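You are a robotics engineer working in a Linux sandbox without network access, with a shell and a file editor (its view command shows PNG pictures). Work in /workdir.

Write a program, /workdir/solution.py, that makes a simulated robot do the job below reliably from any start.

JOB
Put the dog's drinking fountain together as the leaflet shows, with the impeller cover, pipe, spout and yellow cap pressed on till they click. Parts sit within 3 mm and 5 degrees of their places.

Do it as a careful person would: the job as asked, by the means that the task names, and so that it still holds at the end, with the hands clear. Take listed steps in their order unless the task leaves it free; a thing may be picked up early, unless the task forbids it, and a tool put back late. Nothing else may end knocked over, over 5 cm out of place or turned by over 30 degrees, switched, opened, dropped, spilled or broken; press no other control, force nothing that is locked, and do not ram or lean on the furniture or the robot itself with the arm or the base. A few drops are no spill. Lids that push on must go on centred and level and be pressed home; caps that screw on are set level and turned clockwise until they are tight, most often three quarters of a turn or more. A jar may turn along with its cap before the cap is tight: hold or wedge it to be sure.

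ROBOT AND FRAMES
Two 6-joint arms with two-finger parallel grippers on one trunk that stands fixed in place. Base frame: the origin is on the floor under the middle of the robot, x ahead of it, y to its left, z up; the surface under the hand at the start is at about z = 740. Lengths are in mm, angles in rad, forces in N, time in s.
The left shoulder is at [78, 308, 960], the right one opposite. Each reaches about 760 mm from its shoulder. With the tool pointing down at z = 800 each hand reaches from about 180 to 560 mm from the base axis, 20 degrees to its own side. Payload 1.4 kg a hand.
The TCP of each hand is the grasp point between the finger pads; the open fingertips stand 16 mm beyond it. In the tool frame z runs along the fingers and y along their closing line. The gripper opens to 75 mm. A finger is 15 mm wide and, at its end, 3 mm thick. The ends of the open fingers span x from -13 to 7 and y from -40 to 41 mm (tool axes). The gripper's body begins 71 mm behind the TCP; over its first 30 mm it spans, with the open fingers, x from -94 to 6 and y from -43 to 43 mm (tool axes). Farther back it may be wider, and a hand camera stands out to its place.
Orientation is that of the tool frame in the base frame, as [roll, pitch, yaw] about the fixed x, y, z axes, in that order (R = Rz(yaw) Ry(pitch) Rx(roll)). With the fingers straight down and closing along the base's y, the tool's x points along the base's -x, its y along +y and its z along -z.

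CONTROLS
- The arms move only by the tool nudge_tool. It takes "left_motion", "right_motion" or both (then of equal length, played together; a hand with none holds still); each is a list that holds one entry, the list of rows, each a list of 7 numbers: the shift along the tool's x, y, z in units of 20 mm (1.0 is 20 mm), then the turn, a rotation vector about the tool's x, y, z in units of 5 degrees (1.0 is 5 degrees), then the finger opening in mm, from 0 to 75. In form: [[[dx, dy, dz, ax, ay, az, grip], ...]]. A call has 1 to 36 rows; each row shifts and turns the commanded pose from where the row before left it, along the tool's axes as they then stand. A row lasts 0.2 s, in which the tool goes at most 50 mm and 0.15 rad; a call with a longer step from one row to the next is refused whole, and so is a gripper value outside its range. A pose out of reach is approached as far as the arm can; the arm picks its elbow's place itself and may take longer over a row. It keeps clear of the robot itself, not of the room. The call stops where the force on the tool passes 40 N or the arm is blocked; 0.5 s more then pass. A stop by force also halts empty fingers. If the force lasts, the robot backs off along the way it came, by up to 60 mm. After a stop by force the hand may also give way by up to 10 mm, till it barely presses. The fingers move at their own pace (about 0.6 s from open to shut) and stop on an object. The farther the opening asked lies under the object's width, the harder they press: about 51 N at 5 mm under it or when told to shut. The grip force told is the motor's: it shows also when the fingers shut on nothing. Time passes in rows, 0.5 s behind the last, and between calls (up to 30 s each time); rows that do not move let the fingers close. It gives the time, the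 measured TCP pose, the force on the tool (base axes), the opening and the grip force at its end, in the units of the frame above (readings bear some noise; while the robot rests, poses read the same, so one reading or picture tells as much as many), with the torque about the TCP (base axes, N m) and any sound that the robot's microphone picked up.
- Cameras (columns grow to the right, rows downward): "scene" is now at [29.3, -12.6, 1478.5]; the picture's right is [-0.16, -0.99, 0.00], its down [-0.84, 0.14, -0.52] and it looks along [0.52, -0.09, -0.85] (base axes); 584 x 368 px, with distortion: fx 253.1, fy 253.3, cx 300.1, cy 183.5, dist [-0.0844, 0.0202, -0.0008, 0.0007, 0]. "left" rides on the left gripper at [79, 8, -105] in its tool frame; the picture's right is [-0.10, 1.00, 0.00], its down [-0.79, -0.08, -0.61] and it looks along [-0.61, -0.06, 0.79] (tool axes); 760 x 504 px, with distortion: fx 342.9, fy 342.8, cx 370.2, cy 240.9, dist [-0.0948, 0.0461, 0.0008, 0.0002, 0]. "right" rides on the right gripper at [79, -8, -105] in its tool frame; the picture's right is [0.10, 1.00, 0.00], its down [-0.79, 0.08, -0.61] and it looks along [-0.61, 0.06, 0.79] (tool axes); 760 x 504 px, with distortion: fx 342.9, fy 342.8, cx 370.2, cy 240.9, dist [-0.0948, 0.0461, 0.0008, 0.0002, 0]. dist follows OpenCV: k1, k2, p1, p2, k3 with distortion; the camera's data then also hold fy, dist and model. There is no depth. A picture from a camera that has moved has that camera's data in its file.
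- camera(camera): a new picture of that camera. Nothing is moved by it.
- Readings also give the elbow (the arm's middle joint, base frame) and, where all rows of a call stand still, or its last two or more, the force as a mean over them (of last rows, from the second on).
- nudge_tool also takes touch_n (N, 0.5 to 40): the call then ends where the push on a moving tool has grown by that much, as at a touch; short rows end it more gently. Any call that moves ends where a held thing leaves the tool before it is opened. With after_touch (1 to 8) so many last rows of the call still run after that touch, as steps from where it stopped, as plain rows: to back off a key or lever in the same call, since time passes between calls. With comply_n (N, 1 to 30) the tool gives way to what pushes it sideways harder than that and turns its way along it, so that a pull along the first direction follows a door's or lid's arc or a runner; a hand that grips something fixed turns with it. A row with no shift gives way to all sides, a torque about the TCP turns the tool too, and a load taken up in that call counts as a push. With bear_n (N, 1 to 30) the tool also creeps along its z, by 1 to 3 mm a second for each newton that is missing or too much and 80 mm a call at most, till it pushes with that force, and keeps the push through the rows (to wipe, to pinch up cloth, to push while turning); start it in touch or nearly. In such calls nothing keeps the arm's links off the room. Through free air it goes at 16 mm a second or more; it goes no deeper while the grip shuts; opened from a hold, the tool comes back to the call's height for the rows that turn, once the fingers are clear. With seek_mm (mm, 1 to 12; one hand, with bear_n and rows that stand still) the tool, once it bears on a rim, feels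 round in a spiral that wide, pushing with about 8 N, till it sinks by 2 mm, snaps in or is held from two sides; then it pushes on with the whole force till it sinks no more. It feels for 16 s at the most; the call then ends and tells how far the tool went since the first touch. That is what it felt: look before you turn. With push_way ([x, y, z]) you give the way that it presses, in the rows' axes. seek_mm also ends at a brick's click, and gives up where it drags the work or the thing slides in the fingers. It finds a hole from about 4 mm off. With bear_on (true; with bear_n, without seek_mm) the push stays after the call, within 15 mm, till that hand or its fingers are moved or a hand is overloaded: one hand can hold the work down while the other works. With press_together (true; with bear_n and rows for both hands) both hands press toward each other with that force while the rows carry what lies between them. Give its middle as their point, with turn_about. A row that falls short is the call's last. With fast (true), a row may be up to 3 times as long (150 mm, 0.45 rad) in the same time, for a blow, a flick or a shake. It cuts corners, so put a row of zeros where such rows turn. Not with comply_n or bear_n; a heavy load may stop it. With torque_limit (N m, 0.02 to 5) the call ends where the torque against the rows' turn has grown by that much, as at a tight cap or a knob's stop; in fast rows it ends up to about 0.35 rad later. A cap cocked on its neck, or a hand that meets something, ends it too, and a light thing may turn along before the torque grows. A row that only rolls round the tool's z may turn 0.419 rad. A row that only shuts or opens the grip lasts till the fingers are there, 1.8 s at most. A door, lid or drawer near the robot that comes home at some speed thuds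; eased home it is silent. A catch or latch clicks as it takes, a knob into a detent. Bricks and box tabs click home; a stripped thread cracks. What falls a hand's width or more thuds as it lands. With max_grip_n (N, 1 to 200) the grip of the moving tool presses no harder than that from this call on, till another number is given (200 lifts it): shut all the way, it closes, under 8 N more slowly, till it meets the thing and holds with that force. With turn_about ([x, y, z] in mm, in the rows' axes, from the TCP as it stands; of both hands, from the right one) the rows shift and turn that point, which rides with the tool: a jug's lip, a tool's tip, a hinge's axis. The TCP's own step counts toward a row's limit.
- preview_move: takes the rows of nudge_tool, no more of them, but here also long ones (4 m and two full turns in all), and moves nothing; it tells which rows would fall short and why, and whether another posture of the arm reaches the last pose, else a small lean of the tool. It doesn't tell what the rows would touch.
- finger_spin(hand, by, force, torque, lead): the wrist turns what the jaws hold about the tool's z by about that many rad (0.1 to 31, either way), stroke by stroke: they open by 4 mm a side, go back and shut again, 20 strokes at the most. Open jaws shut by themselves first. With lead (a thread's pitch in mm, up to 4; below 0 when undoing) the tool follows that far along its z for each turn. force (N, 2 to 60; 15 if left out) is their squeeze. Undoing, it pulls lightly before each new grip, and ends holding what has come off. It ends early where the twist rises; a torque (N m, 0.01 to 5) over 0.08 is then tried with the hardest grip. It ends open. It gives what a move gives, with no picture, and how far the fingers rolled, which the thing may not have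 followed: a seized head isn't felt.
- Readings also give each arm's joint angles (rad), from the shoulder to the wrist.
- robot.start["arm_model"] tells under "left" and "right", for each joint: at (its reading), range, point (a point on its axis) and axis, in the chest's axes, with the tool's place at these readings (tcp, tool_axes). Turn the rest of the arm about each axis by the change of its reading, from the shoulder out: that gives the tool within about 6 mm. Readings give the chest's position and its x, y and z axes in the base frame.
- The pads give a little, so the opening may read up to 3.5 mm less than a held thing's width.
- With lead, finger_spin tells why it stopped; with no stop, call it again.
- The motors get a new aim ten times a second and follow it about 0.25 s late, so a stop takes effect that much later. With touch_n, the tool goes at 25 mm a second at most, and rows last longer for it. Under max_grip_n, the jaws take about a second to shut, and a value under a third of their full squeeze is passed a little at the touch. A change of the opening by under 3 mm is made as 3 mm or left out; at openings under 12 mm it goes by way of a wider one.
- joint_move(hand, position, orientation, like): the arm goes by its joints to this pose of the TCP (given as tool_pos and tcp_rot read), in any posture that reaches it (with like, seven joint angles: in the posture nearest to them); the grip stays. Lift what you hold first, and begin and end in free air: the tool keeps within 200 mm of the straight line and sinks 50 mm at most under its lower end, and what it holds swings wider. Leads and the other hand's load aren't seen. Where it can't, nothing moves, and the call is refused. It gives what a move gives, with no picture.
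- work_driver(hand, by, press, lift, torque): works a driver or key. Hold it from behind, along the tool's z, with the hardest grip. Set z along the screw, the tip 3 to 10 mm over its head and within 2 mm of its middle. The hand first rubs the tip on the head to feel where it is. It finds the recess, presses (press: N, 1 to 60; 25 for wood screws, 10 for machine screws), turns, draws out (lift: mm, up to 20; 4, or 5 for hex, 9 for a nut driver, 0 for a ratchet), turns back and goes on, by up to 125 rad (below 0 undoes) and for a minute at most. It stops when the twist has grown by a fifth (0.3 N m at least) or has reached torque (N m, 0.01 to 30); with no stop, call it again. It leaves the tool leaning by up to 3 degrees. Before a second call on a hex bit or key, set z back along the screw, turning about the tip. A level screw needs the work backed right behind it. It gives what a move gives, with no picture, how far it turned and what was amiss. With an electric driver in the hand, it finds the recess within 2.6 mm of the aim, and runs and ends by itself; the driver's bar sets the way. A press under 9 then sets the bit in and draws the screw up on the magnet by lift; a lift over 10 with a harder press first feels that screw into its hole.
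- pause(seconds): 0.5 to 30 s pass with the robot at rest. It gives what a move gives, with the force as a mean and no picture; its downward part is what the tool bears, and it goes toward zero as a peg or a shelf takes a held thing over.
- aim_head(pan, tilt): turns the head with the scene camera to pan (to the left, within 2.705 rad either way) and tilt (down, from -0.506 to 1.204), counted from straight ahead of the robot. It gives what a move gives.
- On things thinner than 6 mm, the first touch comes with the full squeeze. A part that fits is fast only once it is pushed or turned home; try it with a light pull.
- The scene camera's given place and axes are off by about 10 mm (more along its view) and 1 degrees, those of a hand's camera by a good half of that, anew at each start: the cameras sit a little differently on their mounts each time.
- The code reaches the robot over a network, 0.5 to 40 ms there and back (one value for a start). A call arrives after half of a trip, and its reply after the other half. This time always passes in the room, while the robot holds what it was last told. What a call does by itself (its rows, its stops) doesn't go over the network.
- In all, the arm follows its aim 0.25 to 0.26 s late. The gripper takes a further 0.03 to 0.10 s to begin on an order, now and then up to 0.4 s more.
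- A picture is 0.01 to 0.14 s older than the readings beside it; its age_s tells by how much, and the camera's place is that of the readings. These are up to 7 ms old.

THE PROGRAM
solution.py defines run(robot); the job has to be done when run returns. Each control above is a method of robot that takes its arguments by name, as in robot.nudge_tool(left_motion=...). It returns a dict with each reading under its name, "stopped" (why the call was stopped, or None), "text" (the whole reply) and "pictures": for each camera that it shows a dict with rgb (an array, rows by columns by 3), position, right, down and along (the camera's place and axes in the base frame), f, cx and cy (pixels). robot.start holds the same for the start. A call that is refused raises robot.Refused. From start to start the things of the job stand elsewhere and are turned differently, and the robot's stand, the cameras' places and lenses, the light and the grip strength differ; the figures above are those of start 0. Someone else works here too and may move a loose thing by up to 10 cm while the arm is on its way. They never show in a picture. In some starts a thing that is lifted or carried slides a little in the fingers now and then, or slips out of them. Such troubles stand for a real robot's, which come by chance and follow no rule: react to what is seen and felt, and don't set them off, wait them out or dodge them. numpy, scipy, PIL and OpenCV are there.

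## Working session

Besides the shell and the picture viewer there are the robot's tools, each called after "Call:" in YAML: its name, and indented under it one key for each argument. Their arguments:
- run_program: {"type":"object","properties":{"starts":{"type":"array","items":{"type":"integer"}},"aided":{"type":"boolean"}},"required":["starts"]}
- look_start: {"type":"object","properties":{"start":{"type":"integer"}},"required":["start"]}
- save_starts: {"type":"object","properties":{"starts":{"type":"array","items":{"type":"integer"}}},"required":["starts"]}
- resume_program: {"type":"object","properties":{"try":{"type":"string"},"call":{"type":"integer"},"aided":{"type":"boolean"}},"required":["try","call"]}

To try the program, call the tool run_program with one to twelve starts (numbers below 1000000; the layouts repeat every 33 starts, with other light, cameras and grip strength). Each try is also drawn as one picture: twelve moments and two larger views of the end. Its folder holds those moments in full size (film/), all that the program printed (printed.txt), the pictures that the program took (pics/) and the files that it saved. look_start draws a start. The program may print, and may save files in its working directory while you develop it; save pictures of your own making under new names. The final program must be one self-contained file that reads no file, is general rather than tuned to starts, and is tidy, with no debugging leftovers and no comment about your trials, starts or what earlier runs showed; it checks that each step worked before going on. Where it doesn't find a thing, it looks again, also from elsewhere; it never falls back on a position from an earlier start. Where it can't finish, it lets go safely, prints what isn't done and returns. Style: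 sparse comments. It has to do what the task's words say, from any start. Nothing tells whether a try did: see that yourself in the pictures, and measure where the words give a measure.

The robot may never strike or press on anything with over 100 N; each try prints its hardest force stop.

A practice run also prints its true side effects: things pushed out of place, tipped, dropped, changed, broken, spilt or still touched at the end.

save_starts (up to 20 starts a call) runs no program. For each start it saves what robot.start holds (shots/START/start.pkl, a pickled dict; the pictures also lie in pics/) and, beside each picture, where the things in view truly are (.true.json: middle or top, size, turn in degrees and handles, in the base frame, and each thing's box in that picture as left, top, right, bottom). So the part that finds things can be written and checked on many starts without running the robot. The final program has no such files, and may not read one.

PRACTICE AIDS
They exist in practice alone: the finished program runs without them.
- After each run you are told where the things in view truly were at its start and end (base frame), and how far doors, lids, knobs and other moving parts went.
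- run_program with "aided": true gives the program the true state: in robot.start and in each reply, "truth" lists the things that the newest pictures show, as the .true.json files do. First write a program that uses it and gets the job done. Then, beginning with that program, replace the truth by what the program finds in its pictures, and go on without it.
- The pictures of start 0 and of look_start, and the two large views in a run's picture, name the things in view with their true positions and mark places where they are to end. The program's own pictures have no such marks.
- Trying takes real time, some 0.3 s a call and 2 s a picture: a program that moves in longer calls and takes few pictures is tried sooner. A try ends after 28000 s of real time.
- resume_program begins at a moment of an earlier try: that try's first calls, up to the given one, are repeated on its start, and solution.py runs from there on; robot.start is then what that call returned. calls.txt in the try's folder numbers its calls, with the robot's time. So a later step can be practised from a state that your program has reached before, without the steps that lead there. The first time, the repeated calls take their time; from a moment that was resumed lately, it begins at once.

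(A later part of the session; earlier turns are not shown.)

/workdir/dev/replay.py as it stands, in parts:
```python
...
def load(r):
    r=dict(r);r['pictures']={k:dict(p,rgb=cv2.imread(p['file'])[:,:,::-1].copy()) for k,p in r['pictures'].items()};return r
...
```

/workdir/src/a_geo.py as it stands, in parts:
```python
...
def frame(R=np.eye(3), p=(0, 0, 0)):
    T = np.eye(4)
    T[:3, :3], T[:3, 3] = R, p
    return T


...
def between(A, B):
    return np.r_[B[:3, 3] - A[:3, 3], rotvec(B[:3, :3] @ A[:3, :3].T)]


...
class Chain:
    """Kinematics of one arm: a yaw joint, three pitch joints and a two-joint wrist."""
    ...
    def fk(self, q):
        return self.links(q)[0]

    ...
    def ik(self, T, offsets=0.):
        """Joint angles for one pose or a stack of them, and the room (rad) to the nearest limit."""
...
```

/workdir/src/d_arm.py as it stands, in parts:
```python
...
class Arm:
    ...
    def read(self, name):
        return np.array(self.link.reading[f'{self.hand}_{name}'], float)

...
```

```bash
cd /workdir; cat src/e_world.py src/g_plan.py
```

```text
# ---------------------------------------------------------------- where things are

TABLE = 740.


def doubt(T, sideways, along, lean, spin=.001, pivot=None):
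    """Covariance of a pose, by spreads across and along its z; the turns are about the pivot."""
    R = block_diag(T[:3, :3], T[:3, :3])
    A = lever(T[:3, 3] - pivot) @ R if pivot is not None else R
    return A @ np.diag([sideways, sideways, along, lean, lean, spin]) ** 2 @ A.T


class Tracker:
    """One Kalman filter over the errors of the arms, the cameras and the things."""

    def __init__(self):
        self.P, self.nodes = np.zeros((0, 0)), []

    def add(self, node, prior):
        node.slot = slice(len(self.P), len(self.P) + len(prior))
        self.P = block_diag(self.P, prior)
        self.nodes.append(node)

    def fade(self, slot, keep, fresh):
        self.P[slot] *= keep
        self.P[:, slot] *= keep
        self.P[slot, slot] += fresh

    def update(self, H, information, pull):
        PH = self.P @ H.T
        K = PH @ np.linalg.inv(np.eye(len(H)) + information @ H @ PH)
        self.P -= K @ information @ PH.T
        self.P = (self.P + self.P.T) / 2
        for node in self.nodes:
            node.correct(K[node.slot] @ pull)


class Tool:
    """Where a hand truly is: its readings, corrected by joint offsets, a shift and a drifting rest."""
    OFFSETS = np.array([.45, .4, .4, 2, 1.5, 2.4]) * DEG
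    DRIFT = np.array([.8, .8, .8, .33 * DEG, .33 * DEG, .17 * DEG])

    def __init__(self, tracker, chain, q):
        self.tracker, self.chain, self.q = tracker, chain, q
        self.rest = chain.ik(pointing([400, chain.base[1], TABLE + 60], 0, 0))[0]
        self.x = np.zeros(15)
        tracker.add(self, np.diag(np.r_[self.OFFSETS, 2, 2, 4, self.DRIFT]) ** 2)
        self.correct(0)

    def correct(self, dx):
        self.x += dx
        offsets = self.x[:6]
        self.extra = self.x[9:].copy()
        self.extra[:3] += self.x[6:9] + (self.chain.fk(self.rest) - self.chain.fk(self.rest + offsets))[:3, 3]
        self.T = self.truly(self.q)
        self.G = np.hstack([self.chain.jacobian(self.q + offsets), np.eye(6, 3), np.eye(6)])
        self.G[:3, :6] -= self.chain.jacobian(self.rest + offsets)[:3]

    def truly(self, q):
        return nudged(self.chain.fk(q + self.x[:6]), self.extra)

    def moved(self, q):
        d = between(self.chain.fk(self.q), self.chain.fk(q))
        keep = np.exp(-(norm(d[:3]) + 200 * norm(d[3:]) + 2) / 300)
        self.tracker.fade(slice(self.slot.stop - 6, self.slot.stop), keep, (1 - keep ** 2) * np.diag(self.DRIFT) ** 2)
        self.q = q
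        self.x[9:] *= keep
        self.correct(0)

    def sensitivity(self):
        G = np.zeros((6, len(self.tracker.P)))
        G[:, self.slot] = self.G
        return G

    def joints(self, T):
        """Readings at which the hand truly stands at T (one or many), and the room left in the joints."""
        T = T.copy()
        T[..., :3, :3] = rod(-self.extra[3:]) @ T[..., :3, :3]
        T[..., :3, 3] -= self.extra[:3]
        return self.chain.ik(T, self.x[:6])


class Body:
    """A thing or a camera, placed in the room or on a parent. The seventh error is that of its apparent size."""

    def __init__(self, tracker, shape=None):
        self.tracker, self.shape = tracker, shape
        self.parent, self.local, self.size = None, None, 0.
        self.seen, self.missed = 0., 0
        tracker.add(self, np.diag([0] * 6 + [.002 + .1 / shape.reach if shape else 0]) ** 2)
        self.place = slice(self.slot.start, self.slot.stop - 1)

    @property
    def T(self):
        return self.parent.T @ self.local if self.parent else self.local

    @property
    def centre(self):
        return app(self.T, self.shape.middle)

    def axes(self):
        R = self.parent.T[:3, :3] if self.parent else np.eye(3)
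        return block_diag(R, R)

    def put(self, T, prior, parent=None):
        self.parent, self.local, self.missed = parent, inv(parent.T) @ T if parent else T, 0
        self.loosen(prior, 0.)

    def loosen(self, prior, keep=1.):
        self.tracker.fade(self.place, keep, self.axes().T @ prior @ self.axes())

    def correct(self, dx):
        self.size += dx[6]
        if self.local is not None:
            self.local = nudged(self.local, dx[:6])

    def sensitivity(self):
        G = np.zeros((6, len(self.tracker.P)))
        G[:, self.place] = self.axes()
        return G + lever(self.T[:3, 3] - self.parent.T[:3, 3]) @ self.parent.sensitivity() if self.parent else G

    def against(self, other):
        """How the errors move this body as seen from the other."""
        return self.sensitivity() - lever(self.T[:3, 3] - other.T[:3, 3]) @ other.sensitivity()

    def covariance(self, other):
        H = self.against(other)
        return H @ self.tracker.P @ H.T

    def apparent(self, camera):
        """The pose in which it should appear to the camera, and how that depends on the errors."""
        H, ray = self.against(camera), self.centre - camera.T[:3, 3]
        H[:3, self.slot.stop - 1] = ray
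        return shift(*self.size * ray) @ self.T, H

    def absorb(self, fit, camera, loose):
        """Takes a fit in. If it is too far from what was expected, the body has moved by about loose."""
        guess, H = self.apparent(camera)
        L = lever(guess[:3, 3] - self.centre)
        along = np.outer(fit.ray, fit.ray)
        floor = L @ block_diag((.05 + .0007 * fit.range) ** 2 * np.eye(3) + (.003 * fit.range) ** 2 * along,
                               (.003 + .15 / self.shape.reach) ** 2 * np.eye(3)) @ L.T
        soften = np.linalg.inv(np.eye(6) + fit.information @ floor)
        information = soften @ fit.information
        pull = soften @ (fit.pull + fit.information @ between(guess, fit.T))
        S = H @ self.tracker.P @ H.T
        move = S @ np.linalg.solve(np.eye(6) + information @ S, pull)
        surprise = move @ np.linalg.solve(S + 1e-3 * floor, move)
        if surprise > 16:
            self.loosen(loose * min(surprise / 60, 1))
        self.tracker.update(H, information, pull)
        self.seen, self.missed = fit.score, 0
        return surprise


# ---------------------------------------------------------------- planning

class Step:
    """How a part goes on: onto which host, how high on it, over what stroke, and how hard it is held."""

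    def __init__(self, host, height, stroke, force, clicks=False):
        self.host, self.height, self.stroke, self.force, self.clicks = host, height, stroke, force, clicks


STEPS = {
    MOTOR: Step(BASIN, 8., 9, 30),
    IMPELLER: Step(MOTOR, 10., 18, 20),
    COVER: Step(MOTOR, 23.7, 16, 50, clicks=True),
    RING: Step(COVER, 0., 31, 4),
    PIPE: Step(COVER, 19., 12, 50, clicks=True),
    PLATE: Step(BASIN, 66., 62, 50),
    FILTER: Step(PLATE, 3.8, 6, 25),
    DISH: Step(BASIN, 86., 42, 50),
    SPOUT: Step(PIPE, 65., 12, 50, clicks=True),
    CAP: Step(SPOUT, 20., 8, 50, clicks=True),
}


class Move:
    """One pick and one set-down: the hand, its pose on the part, and the spot unless it is the part's seat."""

    def __init__(self, cost=np.inf, hand=None, grasp=None, spot=None):
        self.cost, self.hand, self.grasp, self.spot = cost, hand, grasp, spot

    def __lt__(self, other):
        return self.cost < other.cost


class Planner:
    SPINS = np.array([turn(2, a) for a in np.arange(24) * np.pi / 12])
    LEANS = np.array([0, 7, 14, 21, 28, 35, 42, 49, -10, -20, -30]) * DEG
    ODD_LEANS = np.array([28, 35, 42, 49, 56, -21, -30, -38, 120, 130, 140, 150, -120, -130, -140, -150]) * DEG
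    RELAY = 1.2

    def __init__(self, scene):
        self.scene = scene

    @staticmethod
    def opening(shape, gap):
        return min(2 * (shape.grip[0] + gap), 75)

    @staticmethod
    def grasp(shape, lean):
        """The tool's pose on a part, with the pads on its band."""
        _, low, high = shape.grip
        R = turn(1, -lean)[:3, :3] @ DOWN
        depth = min((high - low) / 2, 8)
        if abs(lean) > np.pi / 2:
            return frame(R, UP * (low + high) / 2 - R[:, 2] * (TIP - 5))
        tips = min(R[2] @ [x, 0, depth] for x in (-6, 7))
        return frame(R, UP * (low - tips) - R[:, 2] * (TIP - depth))

    def clearance(self, T, width, skip=None):
        """By how much the hand keeps its least margins at T, and by how much it misses comfortable ones."""
        points = hand_points(round(width))
        X = app(T, points)
        gap = np.minimum(X[:, 2] - TABLE, 25)
        if self.scene.leaflet is not None:
            gap = np.minimum(gap, LEAFLET.distance(app(inv(self.scene.leaflet), X)) - 9)
        for body in self.scene.bodies():
            near = norm(X - body.centre) < body.shape.reach + 15
            near &= X[:, 2] < body.centre[2] + min(body.shape.reach, 60) + 15
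            if body is not skip and near.any():
                gap[near] = np.minimum(gap[near], body.shape.distance(app(inv(body.T), X[near])))
        far = norm(points - [0, 0, TIP]).clip(0, 130)
        return (gap - 1.2 - .03 * far).min(), (1 + .1 * far - gap).max().clip(0)

    def best(self, hand, T, grasp, width, rise, skip=None):
        """The cheapest turn of a grasp about the axis of a part at T: cost and grasp."""
        tool = self.scene.tools[hand]
        grasps = turn(2, np.arctan2(T[2, 1], T[2, 0])) @ self.SPINS @ grasp
        poses = T @ grasps
        q, room = tool.joints(poses)
        room = np.minimum(room, tool.joints(shift(0, 0, rise) @ poses)[1] + .02)
        costs = 8 * (.16 - room).clip(0) + 1.2 * abs(q[:, 4] - np.pi / 2) + .2 * abs(q[:, 5]) ** 2 + abs(poses[:, 2, 1])
        costs[(room < .04) | (poses[:, 2, 2] > -.5)] = np.inf
        found = np.inf, None
        for k in np.argsort(costs):
            if costs[k] >= found[0]:
                break
            clear, tight = self.clearance(poses[k], width, skip)
            cost = costs[k] + .12 * tight + 2 * max(-clear, 0)
            if cost < found[0] and clear > -1.5:
                found = cost, grasps[k]
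        return found

    def host(self, part):
        return next(body for body in self.scene.bodies() if body.shape is STEPS[part.shape].host)

    def seat(self, part):
        """Where the part belongs."""
        host, x = self.host(part), 0.
        if part.shape is FILTER:
            taken = [other.local[0, 3] for other in self.scene.parts if other.parent is host and other is not part]
            x = -np.sign(taken[0]) * SEAT_OFFSET if taken else SEAT_OFFSET
        return aligned(host.T @ shift(x, 0, STEPS[part.shape].height))

    def setting(self, hand, part, spot, grasp):
        """Cost and grasp for setting a part down on a spot, or on its seat."""
        T, rise = (self.seat(part), STEPS[part.shape].stroke + 12) if spot is None else (spot, 25)
        return self.best(hand, T, grasp, self.opening(part.shape, 4), rise, part)

    def leg(self, part, spot, leans, known):
        """The best move from where the part is to the spot; known keeps the costs of ends already tried."""
        best, shape = Move(), part.shape
        for hand in HANDS:
            for lean in leans:
                firm = spot is None and STEPS[shape].clicks
                cost = abs(lean) * (2.5 if firm else 1) * (1.5 if lean < 0 else 1)
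                if cost >= best.cost:
                    continue
                grasp = self.grasp(shape, lean)
                start, end = (hand, lean, part.T.tobytes()), (hand, lean, 'to', spot is None or spot.tobytes())
                if start not in known:
                    known[start] = self.best(hand, part.T, grasp, self.opening(shape, 6), 35)
                if cost + known[start][0] < best.cost:
                    if end not in known:
                        known[end] = self.setting(hand, part, spot, grasp)
                    best = min(best, Move(cost + known[start][0] + known[end][0], hand, known[start][1], spot))
        return best

    def spots(self, part, reach):
        """Free level places, best first, for arms that each want it within some reach."""
        scene, radius = self.scene, part.shape.radius
        xy = scene.GRID[::3, ::3][scene.firm[::3, ::3]]
        ring = part.shape.drum()[:16, :2] / radius
        floor, inner = scene.floor(xy), scene.floor(xy[:, None] + ring * (min(radius, 30) + 10))
        level = (inner == floor[:, None]).all(1) & (scene.floor(xy[:, None] + ring * (radius + 8)).max(1) == floor)
        room = np.min([norm(xy - other.centre[:2]) - other.shape.radius - radius for other in scene.bodies()
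                       if other is not part and other.shape is not BOARD], 0)
        cost = (60 - room).clip(0) * .6 + .01 * norm(xy - scene.basin.T[:2, 3])
        for hand, (near, far) in reach.items():
            distance = norm(xy - scene.tools[hand].chain.base)
            cost += (distance - far).clip(0) + (near - distance).clip(0)
        cost[~level | (room < 14)] = np.inf
        while np.isfinite(cost).any():
            yield xy[cost.argmin()]
            cost[norm(xy - xy[cost.argmin()]) < 45] = np.inf

    def plan(self, part):
        """The next move for a loose part: to its seat, to where the other arm reaches, or more upright."""
        known, shape, here = {}, part.shape, part.local
        if tilt(part.T) > 40 * DEG:
            return self.righting(part)
        best = self.leg(part, None, self.LEANS, known)
        for xy in islice(self.spots(part, {hand: (250, 440) for hand in HANDS}), 5):
            if best.cost < self.RELAY + .4:
                break
            first = self.leg(part, shape.resting(xy, self.scene.floor(xy)), self.LEANS, known)
            if first.cost + self.RELAY < best.cost:
                part.local = first.spot
                first.cost += self.RELAY + self.leg(part, None, self.LEANS, known).cost
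                part.local = here
                best = min(best, first)
        return best

    def righting(self, part):
        hand = min(HANDS, key=lambda hand: norm(part.T[:2, 3] - self.scene.tools[hand].chain.base))
        places, known = list(islice(self.spots(part, {hand: (380, 450)}), 4)), {}
        for odd in (False, True):
            turns = [R for R in self.scene.attitudes(part.shape, odd) if R[2, 2] > max(part.T[2, 2] + .4, -.5)]
            best = min((self.leg(part, part.shape.resting(xy, self.scene.floor(xy), R), self.ODD_LEANS, known)
                        for xy in places for R in turns), default=Move())
            if best.hand:
                return best
        return best

    def raised(self, hand, T, z):
        """Joint angles that put the hand about over T at height z, drawn in or leant as far as need be."""
        tool = self.scene.tools[hand]
        inward = unit(np.r_[tool.chain.base - T[:2, 3], 0])
        q, room = tool.joints(np.array([shift(*(inward * d + UP * (z - T[2, 3]))) @ T for d in range(0, 140, 7)]))
        free = np.flatnonzero(room > .02)
        q = q[free[0] if len(free) else room.argmax()]
        return q.clip(tool.chain.limits[:, 0] + .02, tool.chain.limits[:, 1] - .02)

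    def route(self, hand, T, load=None):
        """Joint angles that lead over everything on the table, to above T."""
        tool, bodies = self.scene.tools[hand], self.scene.bodies()
        top = max(app(body.T, body.shape.drum())[:, 2].max() for body in bodies if body.shape is not BOARD and body is not load)
        points = np.vstack([hand_points(75), *([app(load.local, load.shape.drum())] if load else [])])
        z = top + 28 - min((points @ pose[2, :3]).min() for pose in (tool.T, T))
        first, last = self.raised(hand, tool.T, max(z, tool.T[2, 3])), self.raised(hand, T, max(z, T[2, 3]))
        path = list(np.linspace(first, last, 2 + int(abs(last - first)[1:3].max() / .3)))
        for i, q in enumerate(path[1:-1], 1):
            pose = tool.truly(q)
            path[i] = self.raised(hand, pose, max(pose[2, 3], top + 28 - (points @ pose[2, :3]).min()))
        return path
```

```bash
cd /workdir; cat src/h_job.py dev/z_debug.py
```

```text
# ---------------------------------------------------------------- the job

class Trouble(Exception):
    pass


class Job:
    VIEWPOINTS = {'right': [(260, -160, 5), (400, -110, 5), (460, -400, 5), (270, -430, 5)],
                  'left': [(270, 130, 5), (400, 50, 12), (460, 230, 5), (270, 330, 5)]}

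    def __init__(self, robot):
        self.link = Link(robot)
        self.arms = {hand: Arm(self.link, hand) for hand in HANDS}
        self.scene = Scene(self.arms, robot.start['pictures'])
        self.planner = Planner(self.scene)
        self.shots = [Shot(hand, robot.start['pictures'][hand], arm.q, arm.width) for hand, arm in self.arms.items()]
        self.hand, self.load = None, None

    @property
    def arm(self):
        return self.arms[self.hand]

    @property
    def tool(self):
        return self.scene.tools[self.hand]

    def follow(self, path, step=40., free=True):
        try:
            self.arm.move(path, step, free)
        finally:
            self.tool.moved(self.arm.q)

    def slide(self, T, step=20., free=True):
        """Takes the hand straight to T."""
        d = between(self.tool.T, T)
        n = int(norm(d[:3]) / 20) + 1
        q, room = self.tool.joints(np.array([nudged(self.tool.T, d * (i + 1) / n) for i in range(n)]))
        if room.min() < -.04:
            raise Trouble('out of reach')
        self.follow(list(q), step, free)

    def travel(self, T):
        self.follow(self.planner.route(self.hand, T, self.load))

    def viewpoint(self, x, y, lean):
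        away = np.array([x, y]) - self.arm.chain.base
        return pointing([x, y, TABLE + 245], .6 * np.arctan2(away[1], away[0]), lean * DEG)

    def withdraw(self):
        self.travel(self.viewpoint(250, np.sign(self.arm.chain.base[1]) * 420, 5))

    def use(self, hand):
        if self.hand not in (None, hand):
            self.withdraw()
        self.hand = hand

    def shoot(self):
        return Shot(self.hand, self.link.picture(self.hand), self.arm.q, self.arm.width)

    def look(self):
        view = self.scene.view(self.shoot())
        self.scene.observe(view)
        return view

    def survey(self):
        scene = self.scene
        for self.hand, points in self.VIEWPOINTS.items():
            self.arm.grip = 0.
            for point in points:
                self.follow([self.planner.raised(self.hand, self.viewpoint(*point), TABLE + 245)])
                self.shots.append(self.shoot())
        scene.balance(self.shots)
        if not scene.find_basin(self.shots):
            raise Trouble('the basin is not to be seen')
        scene.find_boards(self.shots)
        scene.find_leaflet(self.shots)
        scene.survey(self.shots, scene.parts)
        for hand, arm in self.arms.items():
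            scene.tools[hand].moved(arm.q)

    def inspect(self, part):
        """Looks at a loose part from near by, and makes sure how it rests."""
        view = self.look()
        self.scene.settle(part, view)

    def pick(self, part):
        """Takes a loose part up; returns the move that it is for."""
        for _ in range(5):
            move = self.planner.plan(part)
            if not move.hand:
                raise Trouble('no way to take it')
            self.use(move.hand)
            self.arm.grip = self.planner.opening(part.shape, 6)
            before = part.T @ move.grasp
            self.travel(before)
            self.inspect(part)
            if norm(between(before, part.T @ move.grasp)[:3]) < 12:
                again = self.planner.plan(part)
                if again.hand == move.hand:
                    move = again
                    break
        else:
            raise Trouble('it does not keep still')
        way = part.T[:3, 2] if tilt(part.T) < 40 * DEG else UP
        rise = min(part.shape.height - part.shape.grip[1] + 8, 35)
        if norm(between(before, part.T @ move.grasp)[3:]) > .3:
            self.travel(part.T @ move.grasp)
        self.slide(shift(*way * rise) @ part.T @ move.grasp, 30)
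        for _ in range(3):
            self.look()
            if part.missed:
                raise Trouble('it is gone')
            miss = between(self.tool.T, part.T @ move.grasp)
            if norm(miss[:3]) < 1.3:
                break
            self.slide(part.T @ move.grasp, 14, False)
        self.arm.fingers(0, STEPS[part.shape].force)
        self.take(part)
        self.slide(shift(0, 0, 22) @ self.tool.T, 12)
        self.check_load()
        return move

    def take(self, part):
        """Notes the part as held: the pads have centred it and set its axis square to the closing line."""
        T = inv(self.tool.T) @ part.T
        band = UP * np.mean(part.shape.grip[1:])
        at = app(T, band) * [1, 0, 1]
        T = aligned(T, unit(T[:3, 2] * [1, 0, 1]))
        T = self.tool.T @ shift(*at - app(T, band)) @ T
        A = lever(T[:3, 3] - app(T, band)) @ block_diag(*[self.tool.T[:3, :3]] * 2)
        prior = A @ np.diag([.8, .3, .8, .01, .025, .01]) ** 2 @ A.T
        part.put(T, prior + doubt(T, 0, 0, 0, .04 * (part.shape is PLATE)), self.tool)
        self.load = part

    def check_load(self):
        self.look()
        if self.arm.width < 2 * self.load.shape.grip[0] - 12 or self.load.missed:
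            raise Trouble('it slipped from the fingers')

    def release(self, parent, prior):
        part = self.load
        self.arm.relax()
        self.arm.fingers(self.planner.opening(part.shape, 4))
        self.tool.moved(self.arm.q)
        part.put(part.T, prior, parent)
        self.load = None

    def hover(self, goal, height, tries):
        """Brings the load to this height over its goal, looking and correcting."""
        for k in range(tries):
            self.slide(goal(height), 25 if k == 0 else 10)
            self.check_load()
            miss = between(self.load.T, goal(height) @ self.load.local)
            if norm(miss[:2]) < .6 and norm(miss[3:5]) < .02:
                break

    def goal(self, spot):
        """The hand's pose, by height, that brings the load over a spot or over its seat."""
        part = self.load
        grasp = self.planner.setting(self.hand, part, spot, inv(part.local))[1]
        if grasp is None:
            raise Trouble('no way to set it down')
        spin = grasp @ part.local

        def pose(height):
            return shift(0, 0, height) @ (self.planner.seat(part) if spot is None else spot) @ spin @ inv(part.local)
        return pose

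    def park(self, spot):
        part, goal = self.load, self.goal(spot)
        self.travel(goal(25))
        self.hover(goal, 14, 1)
        self.slide(goal(-2.5), 6, False)
        self.release(None, doubt(part.T, 1.5, 1.5, .02, .02))
        self.slide(shift(0, 0, part.shape.height - part.shape.grip[1] + 6) @ self.tool.T, 14)
        self.look()

    def gap(self, part):
        return between(self.planner.seat(part), part.T)[2]

    def press(self):
        """Pushes the load down, harder and harder, till it clicks."""
        q, heard = self.arm.q, self.link.clicks
        for force in (8, 13, 18, 23, 28, 33):
            self.arm.push(q, -force * UP)
            if self.link.clicks > heard:
                return True
        return False

    def install(self):
        part, goal = self.load, self.goal(None)
        step = STEPS[part.shape]
        if part.shape.radius > 50:
            side = self.tool.T[:2, 3] - goal(0)[:2, 3]
            self.travel(shift(0, 110 * np.sign(side[1]), 0) @ goal(step.stroke + 12))
            self.check_load()
        self.travel(goal(step.stroke + 12))
        self.check_load()
        heard = self.link.clicks
        self.hover(goal, step.stroke + 4, 4)
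        self.slide(goal(-2.5), 6, False)
        if step.clicks and self.link.clicks == heard:
            self.press()
        self.release(self.planner.host(part), doubt(part.T, 1, 1.5, .02, .02))
        self.look()
        self.slide(shift(0, 0, part.shape.height - part.shape.grip[1] + 6) @ self.tool.T, 14)
        self.look()

    def assemble(self, part):
        while not isinstance(part.parent, Body):
            move = self.pick(part)
            if move.spot is None:
                self.install()
            else:
                self.park(move.spot)

    def run(self):
        self.survey()
        for part in self.scene.parts:
            self.assemble(part)
        self.withdraw()


def run(robot):
    Job(robot).run()


# ================================================================ DEV ONLY
import pickle as _pk, time as _tm, traceback as _tb, sys as _sys, os as _os
cv2.setNumThreads(1)
np.set_printoptions(suppress=True, precision=1, linewidth=220)
_LOG = []; _OUT = [None]; _JOB = [None]
_N = {'fountain basin': BASIN, 'pump motor': MOTOR, 'pump impeller': IMPELLER, 'impeller cover': COVER, 'foam ring': RING, 'riser pipe': PIPE, 'filter plate': PLATE, 'carbon filter': FILTER, 'drinking dish': DISH, 'dome spout': SPOUT, 'spout cap': CAP}
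def _say(*a):
    print(*a, file=_OUT[0], flush=True)
class _Rec:
    def __init__(s, robot):
        s.robot = robot; s.start = robot.start; s.Refused = robot.Refused; s.n = 0; s.truth = None
        _LOG.append(('start', {}, s.strip(robot.start)))
    def strip(s, r):
        r = dict(r); r['pictures'] = {k: {a: b for a, b in v.items() if a != 'rgb'} for k, v in (r.get('pictures') or {}).items()}; return r
    def __getattr__(s, name):
        def f(**kw):
            s.n += 1
            try: r = getattr(s.robot, name)(**kw)
            except s.Refused as e: _say('  REFUSED', e); raise
            j = _JOB[0]; e = s.strip(r)
            if j: e['_aim'] = {h: a.aim.copy() for h, a in j.arms.items()}; e['_sag'] = {h: a.sag.copy() for h, a in j.arms.items()}
            _LOG.append((name, kw, e)); s.truth = r.get('truth')
            odd = {k: v for k, v in r.items() if not k.startswith(('left', 'right', 'chest', 'head')) and k not in ('text', 'pictures', 'truth', 'time_s', 'arm_model') and v}
            if odd: _say('  #%d' % s.n, odd)
            return r
        return f
def _wrap(cls, name, after=None, before=None):
    f = getattr(cls, name)
    def g(self, *a, **k):
        if before: before(self, *a)
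        r = f(self, *a, **k)
        if after: after(self, r, *a)
        return r
    setattr(cls, name, g)
def _now(): return '#%d t%.0f' % (_JOB[0].link.robot.n, _JOB[0].link.reading['time_s'])
def _true(body):
    th = _JOB[0].link.robot.truth
    th = th.get('things', []) if isinstance(th, dict) else th or []
    c = [t for t in th if _N.get(t['name']) is body.shape]
    return min(c, key=lambda t: norm(body.centre - t['centre'])) if c else None
def _desc(b):
    if b.local is None: return b.shape.name + ' none'
    t = _true(b)
    return '%s %s t%.1f s%.2f%s' % (b.shape.name.split()[-1], b.centre, tilt(b.T) / DEG, b.seen, ' MISS%d' % b.missed if b.missed else '') + (' true%s t%d' % (t['centre'] - b.centre, t['tilt']) if t else '')
_CUR = [None]; _ABS = []
_wrap(Body, 'absorb', lambda s, r, fit, *a: _ABS.append('%s%.0f%s' % (s.shape.name.split()[-1][:3], 100 * fit.score, '!%d' % r if r > 16 else '')))
def _looked(s, v):
    _LOG[-1][2]['_state'] = dict(hand=s.hand, cam=v.T, tool=s.tool.T, width=v.width, white=s.scene.white[s.hand], bodies=[(b.shape.name, b.T, b.size, 'held' if b is s.load else 'seated' if b.parent else 'loose', b.missed) for b in s.scene.bodies()])
    p = _CUR[0]; o = _desc(p) if p is not None else ''
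    if p is not None and p.local is not None and p.parent is not None and norm(p.centre[:2] - s.scene.basin.T[:2, 3]) < 70:
        h = s.planner.host(p); o += ' seat%s' % between(s.planner.seat(p), p.T)[:3]
        a, b = _true(p), _true(h)
        if a and b: o += ' relerr%s' % (np.array(a['centre']) - b['centre'] - p.centre + h.centre)
    _say('  look', _now(), 'w%.1f' % s.arm.width, o, '|', ' '.join(_ABS), *['-' + b.shape.name.split()[-1][:3] for b in s.scene.bodies() if b.missed]); _ABS.clear()
_wrap(Job, 'look', _looked, lambda s: _ABS.clear())
_wrap(Job, 'assemble', None, lambda s, p: (_CUR.__setitem__(0, p), _say('==', p.shape.name, _now())))
_wrap(Job, 'survey', lambda s, r: _say('survey', _now(), 'cpu %.0f' % _tm.process_time(), '; '.join(_desc(b) for b in [s.scene.basin] + s.scene.parts), [t.x[:6] / DEG for t in s.scene.tools.values()]))
_wrap(Planner, 'plan', lambda s, m, p: _say(' plan', m.hand, 'cost %.1f' % m.cost, m.hand and 'lean %.0f' % np.degrees(np.arccos(-m.grasp[2, 2])), 'seat' if m.spot is None else m.spot[:3, 3]))
_wrap(Scene, 'find', lambda s, r, p, *a: _CUR[0] is not None and _say(' find', _desc(p)))
_wrap(Scene, 'settle', lambda s, r, p, *a: _say(' settle', _desc(p)))
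def _state(s):
    T = s.tool.truly(s.arm.q); p = s.load
    return '%s F%s' % (_now(), s.arm.read('ft_force')) + (' w%.1f off%s tilt%.1f' % (s.arm.width, between(s.planner.seat(p), T @ p.local)[:3], tilt(T @ p.local) / DEG) if p is not None and norm(p.centre[:2] - s.scene.basin.T[:2, 3]) < 70 else '')
_wrap(Job, 'slide', lambda s, r, T, step=0, free=True: free or _say('  slid', _state(s), 'miss', between(T, s.tool.T)[:3]))
_wrap(Arm, 'push', lambda s, r, q, f: _say('  push', f, _state(_JOB[0])))
_wrap(Arm, 'relax', lambda s, r: _say('  relax', _state(_JOB[0])))
_wrap(Job, '__init__', None, lambda s, *a: None)
_init = Job.__init__
def _init2(s, robot): _init(s, robot); _JOB[0] = s
Job.__init__ = _init2
_run = run
def run(robot):
    _OUT[0] = open(_os.environ.get('DEVLOG', 'log.txt'), 'w')
    try: _run(_Rec(robot))
    except Exception as e:
        _say(_tb.format_exc()); print('ERR', repr(e)[:100], _CUR[0] and _CUR[0].shape.name)
    finally:
        if 'DEVLOG' not in _os.environ: _pk.dump(_LOG, open('calls.pkl', 'wb'))
        _say('end cpu %.0f' % _tm.process_time(), _JOB[0] and _now())
```

```bash
cd /workdir; ls runs/014_start22; cat > dev/t33.py <<'E'
import sys;sys.path.insert(0,'dev')
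import pickle,numpy as np
exec(open('src/a_geo.py').read()+open('src/d_arm.py').read())
np.set_printoptions(suppress=True,precision=1,linewidth=200)
st,rec=pickle.load(open('runs/014_start22/rec.pkl','rb'))
c=Chain(st,'right')
last=None
for tag,aim,r in rec:
    T=frame(Rotation.from_euler('xyz',r['right_tcp_rot']).as_matrix(),r['right_tool_pos']);q=c.ik(T)[0]
    if tag in('pause',) and last is not None and abs(q-last).max()<.0004: continue
    print('%-6s t%.1f'%(tag,r['time_s']),'dq',1000*(q-last) if last is not None else '','lag',1000*(aim-q),'mm',between(T,c.fk(aim))[:3],'F',np.array(r['right_ft_force']))
    last=q
E
python3 dev/t33.py | cut -c1-190 | head -90
```

```text
calls.txt
film
film.png
pics
printed.txt
rec.pkl
solution.py
move   t1.1 dq  lag [ 0.2  5.5  2.7  0.8  0.1 -4. ] mm [-0.9 -0.4 -2.4] F [-2.1 -0.8 -0.6]
pause  t2.1 dq [-2.2 -0.4  0.6 -0.1  0.3  1.8] lag [ 2.4  6.   2.1  0.9 -0.2 -5.8] mm [-1.   0.3 -2.4] F [-0.6 -0.3 -0.6]
pause  t4.2 dq [ 0.1 -0.4  0.5 -0.1  0.   0.1] lag [ 2.3  6.3  1.6  1.  -0.2 -5.9] mm [-0.9  0.3 -2.4] F [ 0.3 -0.6 -0.2]
late   t6.8 dq [ 0.   0.   0.4 -0.4  0.   0. ] lag [ 2.3  6.3  1.3  1.4 -0.2 -5.9] mm [-0.9  0.3 -2.3] F [-0.4 -0.9  0. ]
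move   t8.3 dq [  75.5  417.  -407.2 -255.7   11.6  -32.3] lag [ 6.  14.8 -2.7 -6.8  3.5  0.7] mm [ 0.5  2.8 -5.8] F [-6.9 -3.  -0.7]
pause  t9.3 dq [-0.5 -1.8  1.8 -2.  -0.1 -0.5] lag [ 6.5 16.5 -4.4 -4.8  3.5  1.2] mm [ 0.3  3.  -6.2] F [-1.6 -1.   1.1]
late   t14.0 dq [ 0.1  0.6 -1.   0.4  0.   0.1] lag [ 6.4 15.9 -3.5 -5.2  3.5  1.1] mm [ 0.2  2.9 -6.2] F [-1.8 -0.6  0.2]
move   t14.9 dq [   0.9   36.2  103.5 -140.6    0.4    0.8] lag [ 5.5  8.9  4.5 -5.2  3.   0.3] mm [-1.7  1.7 -5.3] F [1.5 0.5 0.8]
pause  t16.0 dq [-0.2 -0.3 -0.2  0.6 -0.1 -0.2] lag [ 5.7  9.2  4.8 -5.8  3.1  0.5] mm [-1.7  1.8 -5.5] F [ 0.5 -1.   0.2]
late   t20.6 dq [ 0.1 -0.2  1.2 -1.   0.   0.1] lag [ 5.6  9.4  3.6 -4.8  3.1  0.4] mm [-1.6  1.8 -5.3] F [0.5 0.4 0.7]
move   t21.6 dq [ -1.6  12.4  40.1 -54.5   0.3   0.3] lag [ 7.2 13.4 -3.3  0.1  2.8  0.1] mm [-1.6  2.7 -5.4] F [3.2 1.3 0.1]
pause  t22.6 dq [ 1.9  1.1 -0.5  0.3 -0.9 -1.9] lag [ 5.3 12.3 -2.8 -0.3  3.7  2.1] mm [-1.2  1.8 -5. ] F [ 0.3 -0.4  0.1]
pause  t24.7 dq [ 0.1 -0.3  0.9 -0.6  0.   0.1] lag [ 5.3 12.6 -3.6  0.3  3.7  2. ] mm [-1.1  1.8 -4.9] F [-0.5  0.2  0.3]
late   t27.3 dq [ 0.1 -0.3  0.9 -0.6  0.   0.1] lag [ 5.2 12.8 -4.5  0.9  3.7  1.9] mm [-1.   1.8 -4.8] F [0.2 0.1 0.7]
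move   t28.0 dq [ 4.   3.6 -0.8 -0.7 -0.1  0.1] lag [  5.2  15.8 -19.1  10.7   5.3   5.5] mm [ 0.7  2.4 -2.4] F [-2.1 -1.5 -0.8]
pause  t30.1 dq [ 0.1  0.4 -1.1  0.7  0.   0.1] lag [  5.1  15.4 -18.   10.    5.3   5.4] mm [ 0.6  2.3 -2.5] F [-1.8 -1.7  0.3]
late   t33.7 dq [ 0.2  0.  -0.5  0.4  0.1  0.2] lag [  4.9  15.3 -17.5   9.5   5.2   5.3] mm [ 0.6  2.2 -2.6] F [-0.8 -0.9  0.4]
move   t34.4 dq [-0.8 -1.2  9.9 -6.7 -0.4 -0.7] lag [ 5.8  3.9 -4.1  5.6  5.7  6.1] mm [-1.3  1.9 -0.9] F [1.2 0.1 0.1]
pause  t35.5 dq [-0.1  1.9 -3.3  3.4 -0.2  0. ] lag [ 5.9  2.  -0.8  2.2  5.9  6.1] mm [-1.3  1.9 -0.8] F [0.8 0.7 0.5]
pause  t37.5 dq [ 0.1 -0.3  0.9 -0.6  0.   0.1] lag [ 5.8  2.3 -1.7  2.8  5.9  6. ] mm [-1.2  1.9 -0.7] F [ 0.8  1.  -0.2]
late   t40.1 dq [ 0.2  0.1 -0.3  0.1  0.1  0.2] lag [ 5.6  2.1 -1.4  2.7  5.8  5.8] mm [-1.2  1.8 -0.7] F [ 0.6 -0.1  0.4]
move   t40.9 dq [-0.9 -0.1  0.6 -0.5 -0.3 -0.8] lag [ 3.8  6.7 -8.6  5.2  5.1  4.2] mm [ 0.2  1.4 -0.9] F [ 0.2 -0.2  0.4]
late   t46.6 dq [0. 0. 0. 0. 0. 0.] lag [ 3.8  6.7 -8.6  5.2  5.1  4.2] mm [ 0.2  1.4 -0.9] F [-1.1 -0.6  0.4]
move   t47.3 dq [-0.9  0.4 -1.2  0.8  0.4  1. ] lag [  3.    8.4 -11.7   6.6   4.    1.6] mm [ 0.7  1.2 -0.9] F [-1.4 -0.4  1.1]
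pause  t50.4 dq [-0.1  0.3 -0.9  0.6 -0.  -0.1] lag [  3.1   8.1 -10.9   6.    4.    1.6] mm [ 0.6  1.2 -1. ] F [-1.2  0.1 -0.5]
late   t53.0 dq [0. 0. 0. 0. 0. 0.] lag [  3.1   8.1 -10.9   6.    4.    1.6] mm [ 0.6  1.2 -1. ] F [-1.4  0.   0.1]
move   t55.5 dq [-673.2 -586.6  627.8  361.2  -18.9 -664.2] lag [  0.7 -12.4  14.9  -2.7  -6.9  -3.7] mm [-2.8  2.1 -0.3] F [ 2.8 -0.5  0.9]
pause  t56.6 dq [ 0.7  0.4  0.4 -0.8 -0.   0.7] lag [ -0.1 -12.8  14.5  -1.9  -6.9  -4.5] mm [-2.9  1.9 -0.1] F [ 2.2 -1.5  0.4]
pause  t58.6 dq [-0.1 -0.3  0.4 -0.1  0.  -0.1] lag [  0.  -12.5  14.1  -1.8  -6.9  -4.4] mm [-2.8  1.9 -0.1] F [0.8 0.1 0.1]
late   t61.2 dq [-0.1 -0.3  0.4 -0.1  0.  -0.1] lag [  0.1 -12.1  13.7  -1.8  -6.9  -4.3] mm [-2.7  1.9 -0.1] F [ 1.6 -0.7  0.5]
move   t62.2 dq [  -3.2   50.5  102.3 -156.6   -1.4   -4.2] lag [ 3.3 -0.5 10.5 -6.2 -5.4 -0.1] mm [-1.5  2.3 -2.2] F [1.2 0.8 0.7]
pause  t63.2 dq [-0.8  0.3  0.1  1.3  1.1  1.2] lag [ 4.  -0.8 10.4 -7.6 -6.6 -1.4] mm [-1.   2.5 -2.2] F [ 0.6 -0.7  1.1]
pause  t64.2 dq [ 0.2 -0.6  0.3  0.3  0.   0.2] lag [ 3.8 -0.2 10.1 -7.9 -6.6 -1.6] mm [-0.9  2.4 -2.3] F [ 1.4  0.5 -0.2]
pause  t65.3 dq [ 0.   0.2  0.2 -0.4  0.   0. ] lag [ 3.8 -0.4  9.9 -7.5 -6.6 -1.6] mm [-0.9  2.4 -2.2] F [0.4 0.1 0.6]
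late   t67.9 dq [-0.1 -0.3  0.4 -0.1 -0.  -0.1] lag [ 3.9 -0.   9.5 -7.4 -6.6 -1.5] mm [-0.8  2.4 -2.2] F [-0.5  0.4  0.4]
move   t68.8 dq [ -0.5  27.6  35.  -64.3  -1.1  -0.5] lag [ 4.4  2.   5.8 -4.1 -5.4 -1. ] mm [-0.6  2.3 -1.8] F [-0.9 -1.2 -0.2]
pause  t69.8 dq [ 0.5  1.2 -1.1  1.6  1.1  0.5] lag [ 3.9  0.8  6.9 -5.6 -6.6 -1.5] mm [-0.5  2.3 -1.8] F [ 0.1  0.6 -0.5]
pause  t70.9 dq [-0.1 -0.3  0.4 -0.1 -0.  -0.1] lag [ 4.   1.1  6.5 -5.6 -6.6 -1.4] mm [-0.4  2.3 -1.8] F [ 0.4 -0.6  0.4]
late   t74.5 dq [ 0.2 -0.2  0.7 -0.5  0.   0.2] lag [ 3.8  1.4  5.7 -5.  -6.6 -1.6] mm [-0.3  2.2 -1.7] F [0.1 0.2 0.6]
move   t75.2 dq [ -2.2  -0.6  15.1 -12.3   0.3  -2.2] lag [ 2.2 -1.7  2.  -0.5 -6.9 -3.2] mm [ 0.2  1.6 -0.1] F [0.  0.1 0.9]
pause  t76.3 dq [-1.6  0.3 -0.2  0.7  0.6 -1.6] lag [ 3.8 -2.   2.2 -1.1 -7.4 -1.6] mm [ 0.5  2.1 -0.1] F [-0.3  0.2  0.5]
pause  t77.3 dq [-0.9  0.9 -1.2  1.4 -1.6 -0.9] lag [ 4.7 -2.9  3.3 -2.5 -5.8 -0.7] mm [ 0.5  2.1 -0.1] F [0.  0.2 0.4]
late   t81.0 dq [ 0.   0.2  0.2 -0.4  0.   0. ] lag [ 4.7 -3.1  3.1 -2.1 -5.8 -0.7] mm [ 0.5  2.1 -0. ] F [-0.3  0.2 -0.4]
move   t81.7 dq [ 5.5  0.4 -1.8 -1.3  0.5  3.5] lag [ 4.1  3.9 -9.2  6.  -6.3  0.7] mm [2.2 1.6 0.8] F [ 0.  -0.4 -0.5]
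pause  t82.7 dq [-1.2  0.7 -0.9  0.2 -0.  -1.2] lag [ 5.3  3.2 -8.3  5.8 -6.3  1.9] mm [2.1 2.  0.8] F [-1.1 -0.6  0.4]
pause  t84.8 dq [ 0.1  0.3 -0.4  0.1  0.   0.1] lag [ 5.2  2.9 -7.9  5.7 -6.3  1.8] mm [2.  2.  0.8] F [-0.9  0.4 -0.7]
late   t87.4 dq [0. 0. 0. 0. 0. 0.] lag [ 5.2  2.9 -7.9  5.7 -6.3  1.8] mm [2.  2.  0.8] F [-0.8 -0.3  0.2]
move   t88.1 dq [-2.   0.1 -0.6  0.5 -0.  -2. ] lag [ 4.5 -3.3 -1.6  5.6 -6.3  1.1] mm [0.4 2.2 1.1] F [-0.2 -0.2 -1. ]
pause  t89.2 dq [ 0.1  0.7 -0.3  0.4  0.6  1.1] lag [ 4.5 -4.  -1.3  5.2 -6.9  0.1] mm [0.5 2.2 1.2] F [0.4 0.3 0.6]
late   t93.8 dq [ 0.2 -0.4  0.5 -0.1 -0.   0.2] lag [ 4.2 -3.6 -1.9  5.3 -6.9 -0.2] mm [0.6 2.1 1.2] F [ 1.1 -0.7 -0.1]
move   t94.6 dq [ 3.6 -0.4  0.6 -0.1 -0.   2.6] lag [ 6.2 -5.1 -4.6  9.5 -6.9  2.8] mm [0.9 2.7 2.2] F [-0.1 -0.2 -1. ]
pause  t95.6 dq [-0.4 -0.2  0.3 -0.1  0.  -0.4] lag [ 6.6 -4.9 -4.9  9.6 -6.9  3.2] mm [1.  2.8 2.2] F [-0.3 -0.1  0.5]
late   t100.3 dq [ 0.3 -0.1  0.1 -0.  -0.   0.3] lag [ 6.3 -4.8 -5.   9.6 -6.9  2.9] mm [1.  2.7 2.2] F [0.9 0.2 0.4]
move   t102.9 dq [ 886.8  349.5 -886.8  294.8   59.3  873.3] lag [ 1.6 -1.3 11.  -7.5  4.   3.3] mm [-0.8 -0.3 -2.3] F [4.9 3.2 0.8]
pause  t103.9 dq [ 1.   2.2 -2.   2.2  1.1 -0.8] lag [ 0.7 -3.5 13.  -9.8  2.8  4.1] mm [-0.6 -0.4 -1.9] F [0.6 0.  0.6]
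late   t108.6 dq [ 0.1 -0.4  1.  -0.6  0.   0.1] lag [ 0.6 -3.1 12.1 -9.2  2.8  4. ] mm [-0.5 -0.4 -1.8] F [0.4 0.6 0.5]
move   t109.5 dq [   0.9    6.3  139.7 -154.6   -1.     2.3] lag [-0.4  8.3  3.9 -3.8  3.7  1.8] mm [-0.2 -1.  -4.4] F [1.6 0.7 0.2]
pause  t110.6 dq [ 0.   0.3  0.2 -0.   1.9  0.1] lag [-0.4  8.   3.6 -3.8  1.8  1.7] mm [-0.3 -0.7 -4.2] F [-1.2  0.3  0.2]
late   t115.2 dq [-0.1 -0.4  1.5 -1.1 -0.  -0.1] lag [-0.4  8.4  2.1 -2.7  1.8  1.7] mm [-0.2 -0.6 -4. ] F [-1.1  0.5  0.4]
move   t116.2 dq [  0.7   8.7  47.  -53.8  -0.4   0.8] lag [-1.  12.3 -4.3 -2.1  2.2  1. ] mm [ 1.1 -0.2 -3.9] F [0.2 0.2 2.1]
pause  t119.3 dq [ 0.1 -0.3  0.5 -0.2  0.   0.1] lag [-1.2 12.6 -4.8 -1.9  2.2  0.8] mm [ 1.2 -0.2 -3.9] F [ 0.  -0.3  0.5]
late   t121.9 dq [-0.2 -0.1  0.6 -0.5 -0.  -0.2] lag [-1.  12.7 -5.4 -1.4  2.2  1. ] mm [ 1.2 -0.1 -3.8] F [-0.2 -0.2  1.4]
move   t122.8 dq [ -1.5 -22.7  59.8 -21.9  -1.6  -0.4] lag [ 0.  -2.8 -1.9 -4.7  3.7  0.9] mm [2.  0.6 1.7] F [ 4.1  3.7 -0.3]
pause  t123.8 dq [ 0.3  1.1 -1.5  1.9  1.9  0.4] lag [-0.3 -3.9 -0.5 -6.6  1.8  0.5] mm [2.  0.8 1.8] F [ 1.6  0.2 -0.2]
late   t128.5 dq [-0.2 -0.3  0.1  0.2 -0.  -0.2] lag [-0.1 -3.6 -0.6 -6.8  1.8  0.7] mm [2.  0.9 1.7] F [0.7 2.  0.4]
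move   t129.4 dq [  0.3  21.1 -50.8   9.4  -1.7  -1.1] lag [  1.6  11.9 -11.7   9.3   3.9   3.7] mm [ 0.2  0.3 -2. ] F [-2.1 -1.1 -0.5]
pause  t131.5 dq [ 0.1  0.5 -1.1  0.7  0.   0.1] lag [  1.5  11.4 -10.6   8.6   3.9   3.7] mm [ 0.1  0.2 -2.1] F [-0.6 -1.3 -0.1]
late   t135.1 dq [0. 0. 0. 0. 0. 0.] lag [  1.5  11.4 -10.6   8.6   3.9   3.7] mm [ 0.1  0.2 -2.1] F [-1.1 -0.4  0.2]
move   t135.9 dq [ -2.4  10.4 -11.2   4.3   1.   -0.2] lag [-2.3  7.6 -7.   5.1  1.4 -2.3] mm [ 0.9 -1.  -1.4] F [0.8 0.1 1.1]
pause  t136.9 dq [ 0.2  0.1 -0.6  0.5  0.   0.2] lag [-2.5  7.4 -6.4  4.6  1.4 -2.5] mm [ 0.9 -1.1 -1.5] F [-0.2  0.1  0.1]
late   t141.6 dq [-0.3  0.1 -0.2  0.  -0.1 -0.3] lag [-2.2  7.3 -6.2  4.5  1.5 -2.1] mm [ 0.8 -1.  -1.5] F [ 0.1 -0.5 -0.6]
move   t142.3 dq [ 4.3  2.4 -7.1  4.7  0.1  0.3] lag [-3.1  7.7 -7.8  6.   2.2  0.9] mm [ 1.1 -1.3 -1.2] F [-1.6 -1.7 -0.1]
pause  t143.4 dq [-3.1  0.  -0.9  0.8 -0.  -0.1] lag [ 0.   7.7 -6.9  5.1  2.2  1. ] mm [ 0.3 -0.2 -1.4] F [-0.5 -1.   0.5]
late   t148.0 dq [ 0.1  0.6 -0.9  0.3  0.   0.1] lag [-0.   7.1 -6.1  4.8  2.2  1. ] mm [ 0.2 -0.3 -1.4] F [-1.1 -0.9 -0.6]
touch  t152.3 dq [-426.6 -200.2  885.3 -889.7    3.6 -133.8] lag [  2.4  32.6   9.6 -36.3  -1.2   3.1] mm [ -2.2   0.8 -10.3] F [-5.9 -0.7 12.9]
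push   t153.2 dq [ 4.1 -2.6  4.  -1.8  3.9  3.7] lag [-4.1 27.  12.6 11.7 -4.7 -3.7] mm [-13.4  -3.  -12. ] F [-1.6  0.6  6.1]
push   t154.4 dq [ -4.1  -1.5   8.5 -13.3  -1.9  -2.1] lag [-0.1 52.9 20.7 34.8 -3.5 -1.5] mm [-28.   -4.  -22.5] F [-0.5  0.4 13.6]
push   t155.5 dq [ 2.2  2.8  1.6 -2.2  1.3 -0.7] lag [-2.3 74.6 35.6 46.8 -5.6 -0.8] mm [-42.3  -6.7 -31.6] F [-3.7 -0.6 21.8]
push   t156.7 dq [-0.2  0.7  3.8 -5.2  2.  -0.2] lag [-2.1 98.3 48.4 61.9 -8.4 -0.6] mm [-57.3  -8.5 -40.3] F [-2.8  0.8 25.3]
relax  t158.0 dq [ -1.2 -10.   -2.7   3.4  -1.2  -1.7] lag [ 1.2 10.   2.7 -3.4  1.2  1.7] mm [-2.3 -0.1 -3.6] F [ 1.7 -0.1  2.8]
touch  t163.0 dq [ -49.9   87.7 -188.1  332.9 -343.  -999.2] lag [  0.3  27.2   6.2 -26.4  -1.8  -1.1] mm [-1.6  0.2 -9.3] F [-1.5 -0.6  7.6]
push   t164.0 dq [-3.8 -2.9  4.9 -4.3 -2.1 -3.9] lag [ 3.8 27.3 10.2  8.6  3.8  3.9] mm [-12.1  -0.6 -10.9] F [ 0.4 -0.1  5.8]
push   t164.9 dq [ 3.9  2.7  0.2 -0.4  0.7  1.1] lag [-0.1 49.  25.2 13.2  4.9  2.8] mm [-24.   -3.4 -20.2] F [ 0.6 -0.4 10.8]
push   t165.9 dq [-0.8  1.6  1.  -1.6  1.8  0.8] lag [ 0.7 71.7 39.3 19.   4.9  2.1] mm [-36.7  -4.6 -29. ] F [ 0.1 -0.7 19.7]
push   t166.8 dq [-1.6  0.9  7.1 -3.6 -2.4 -0.8] lag [ 2.3 95.2 47.3 26.9  9.   2.9] mm [-47.7  -5.9 -36.3] F [ 0.2 -1.4 22.8]
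relax  t168.3 dq [ 1.5 -9.1 -6.2  5.5  1.5  0.3] lag [-1.5  9.1  6.2 -5.5 -1.5 -0.3] mm [-3.  -0.6 -4. ] F [ 3.  -0.6  1.1]
```

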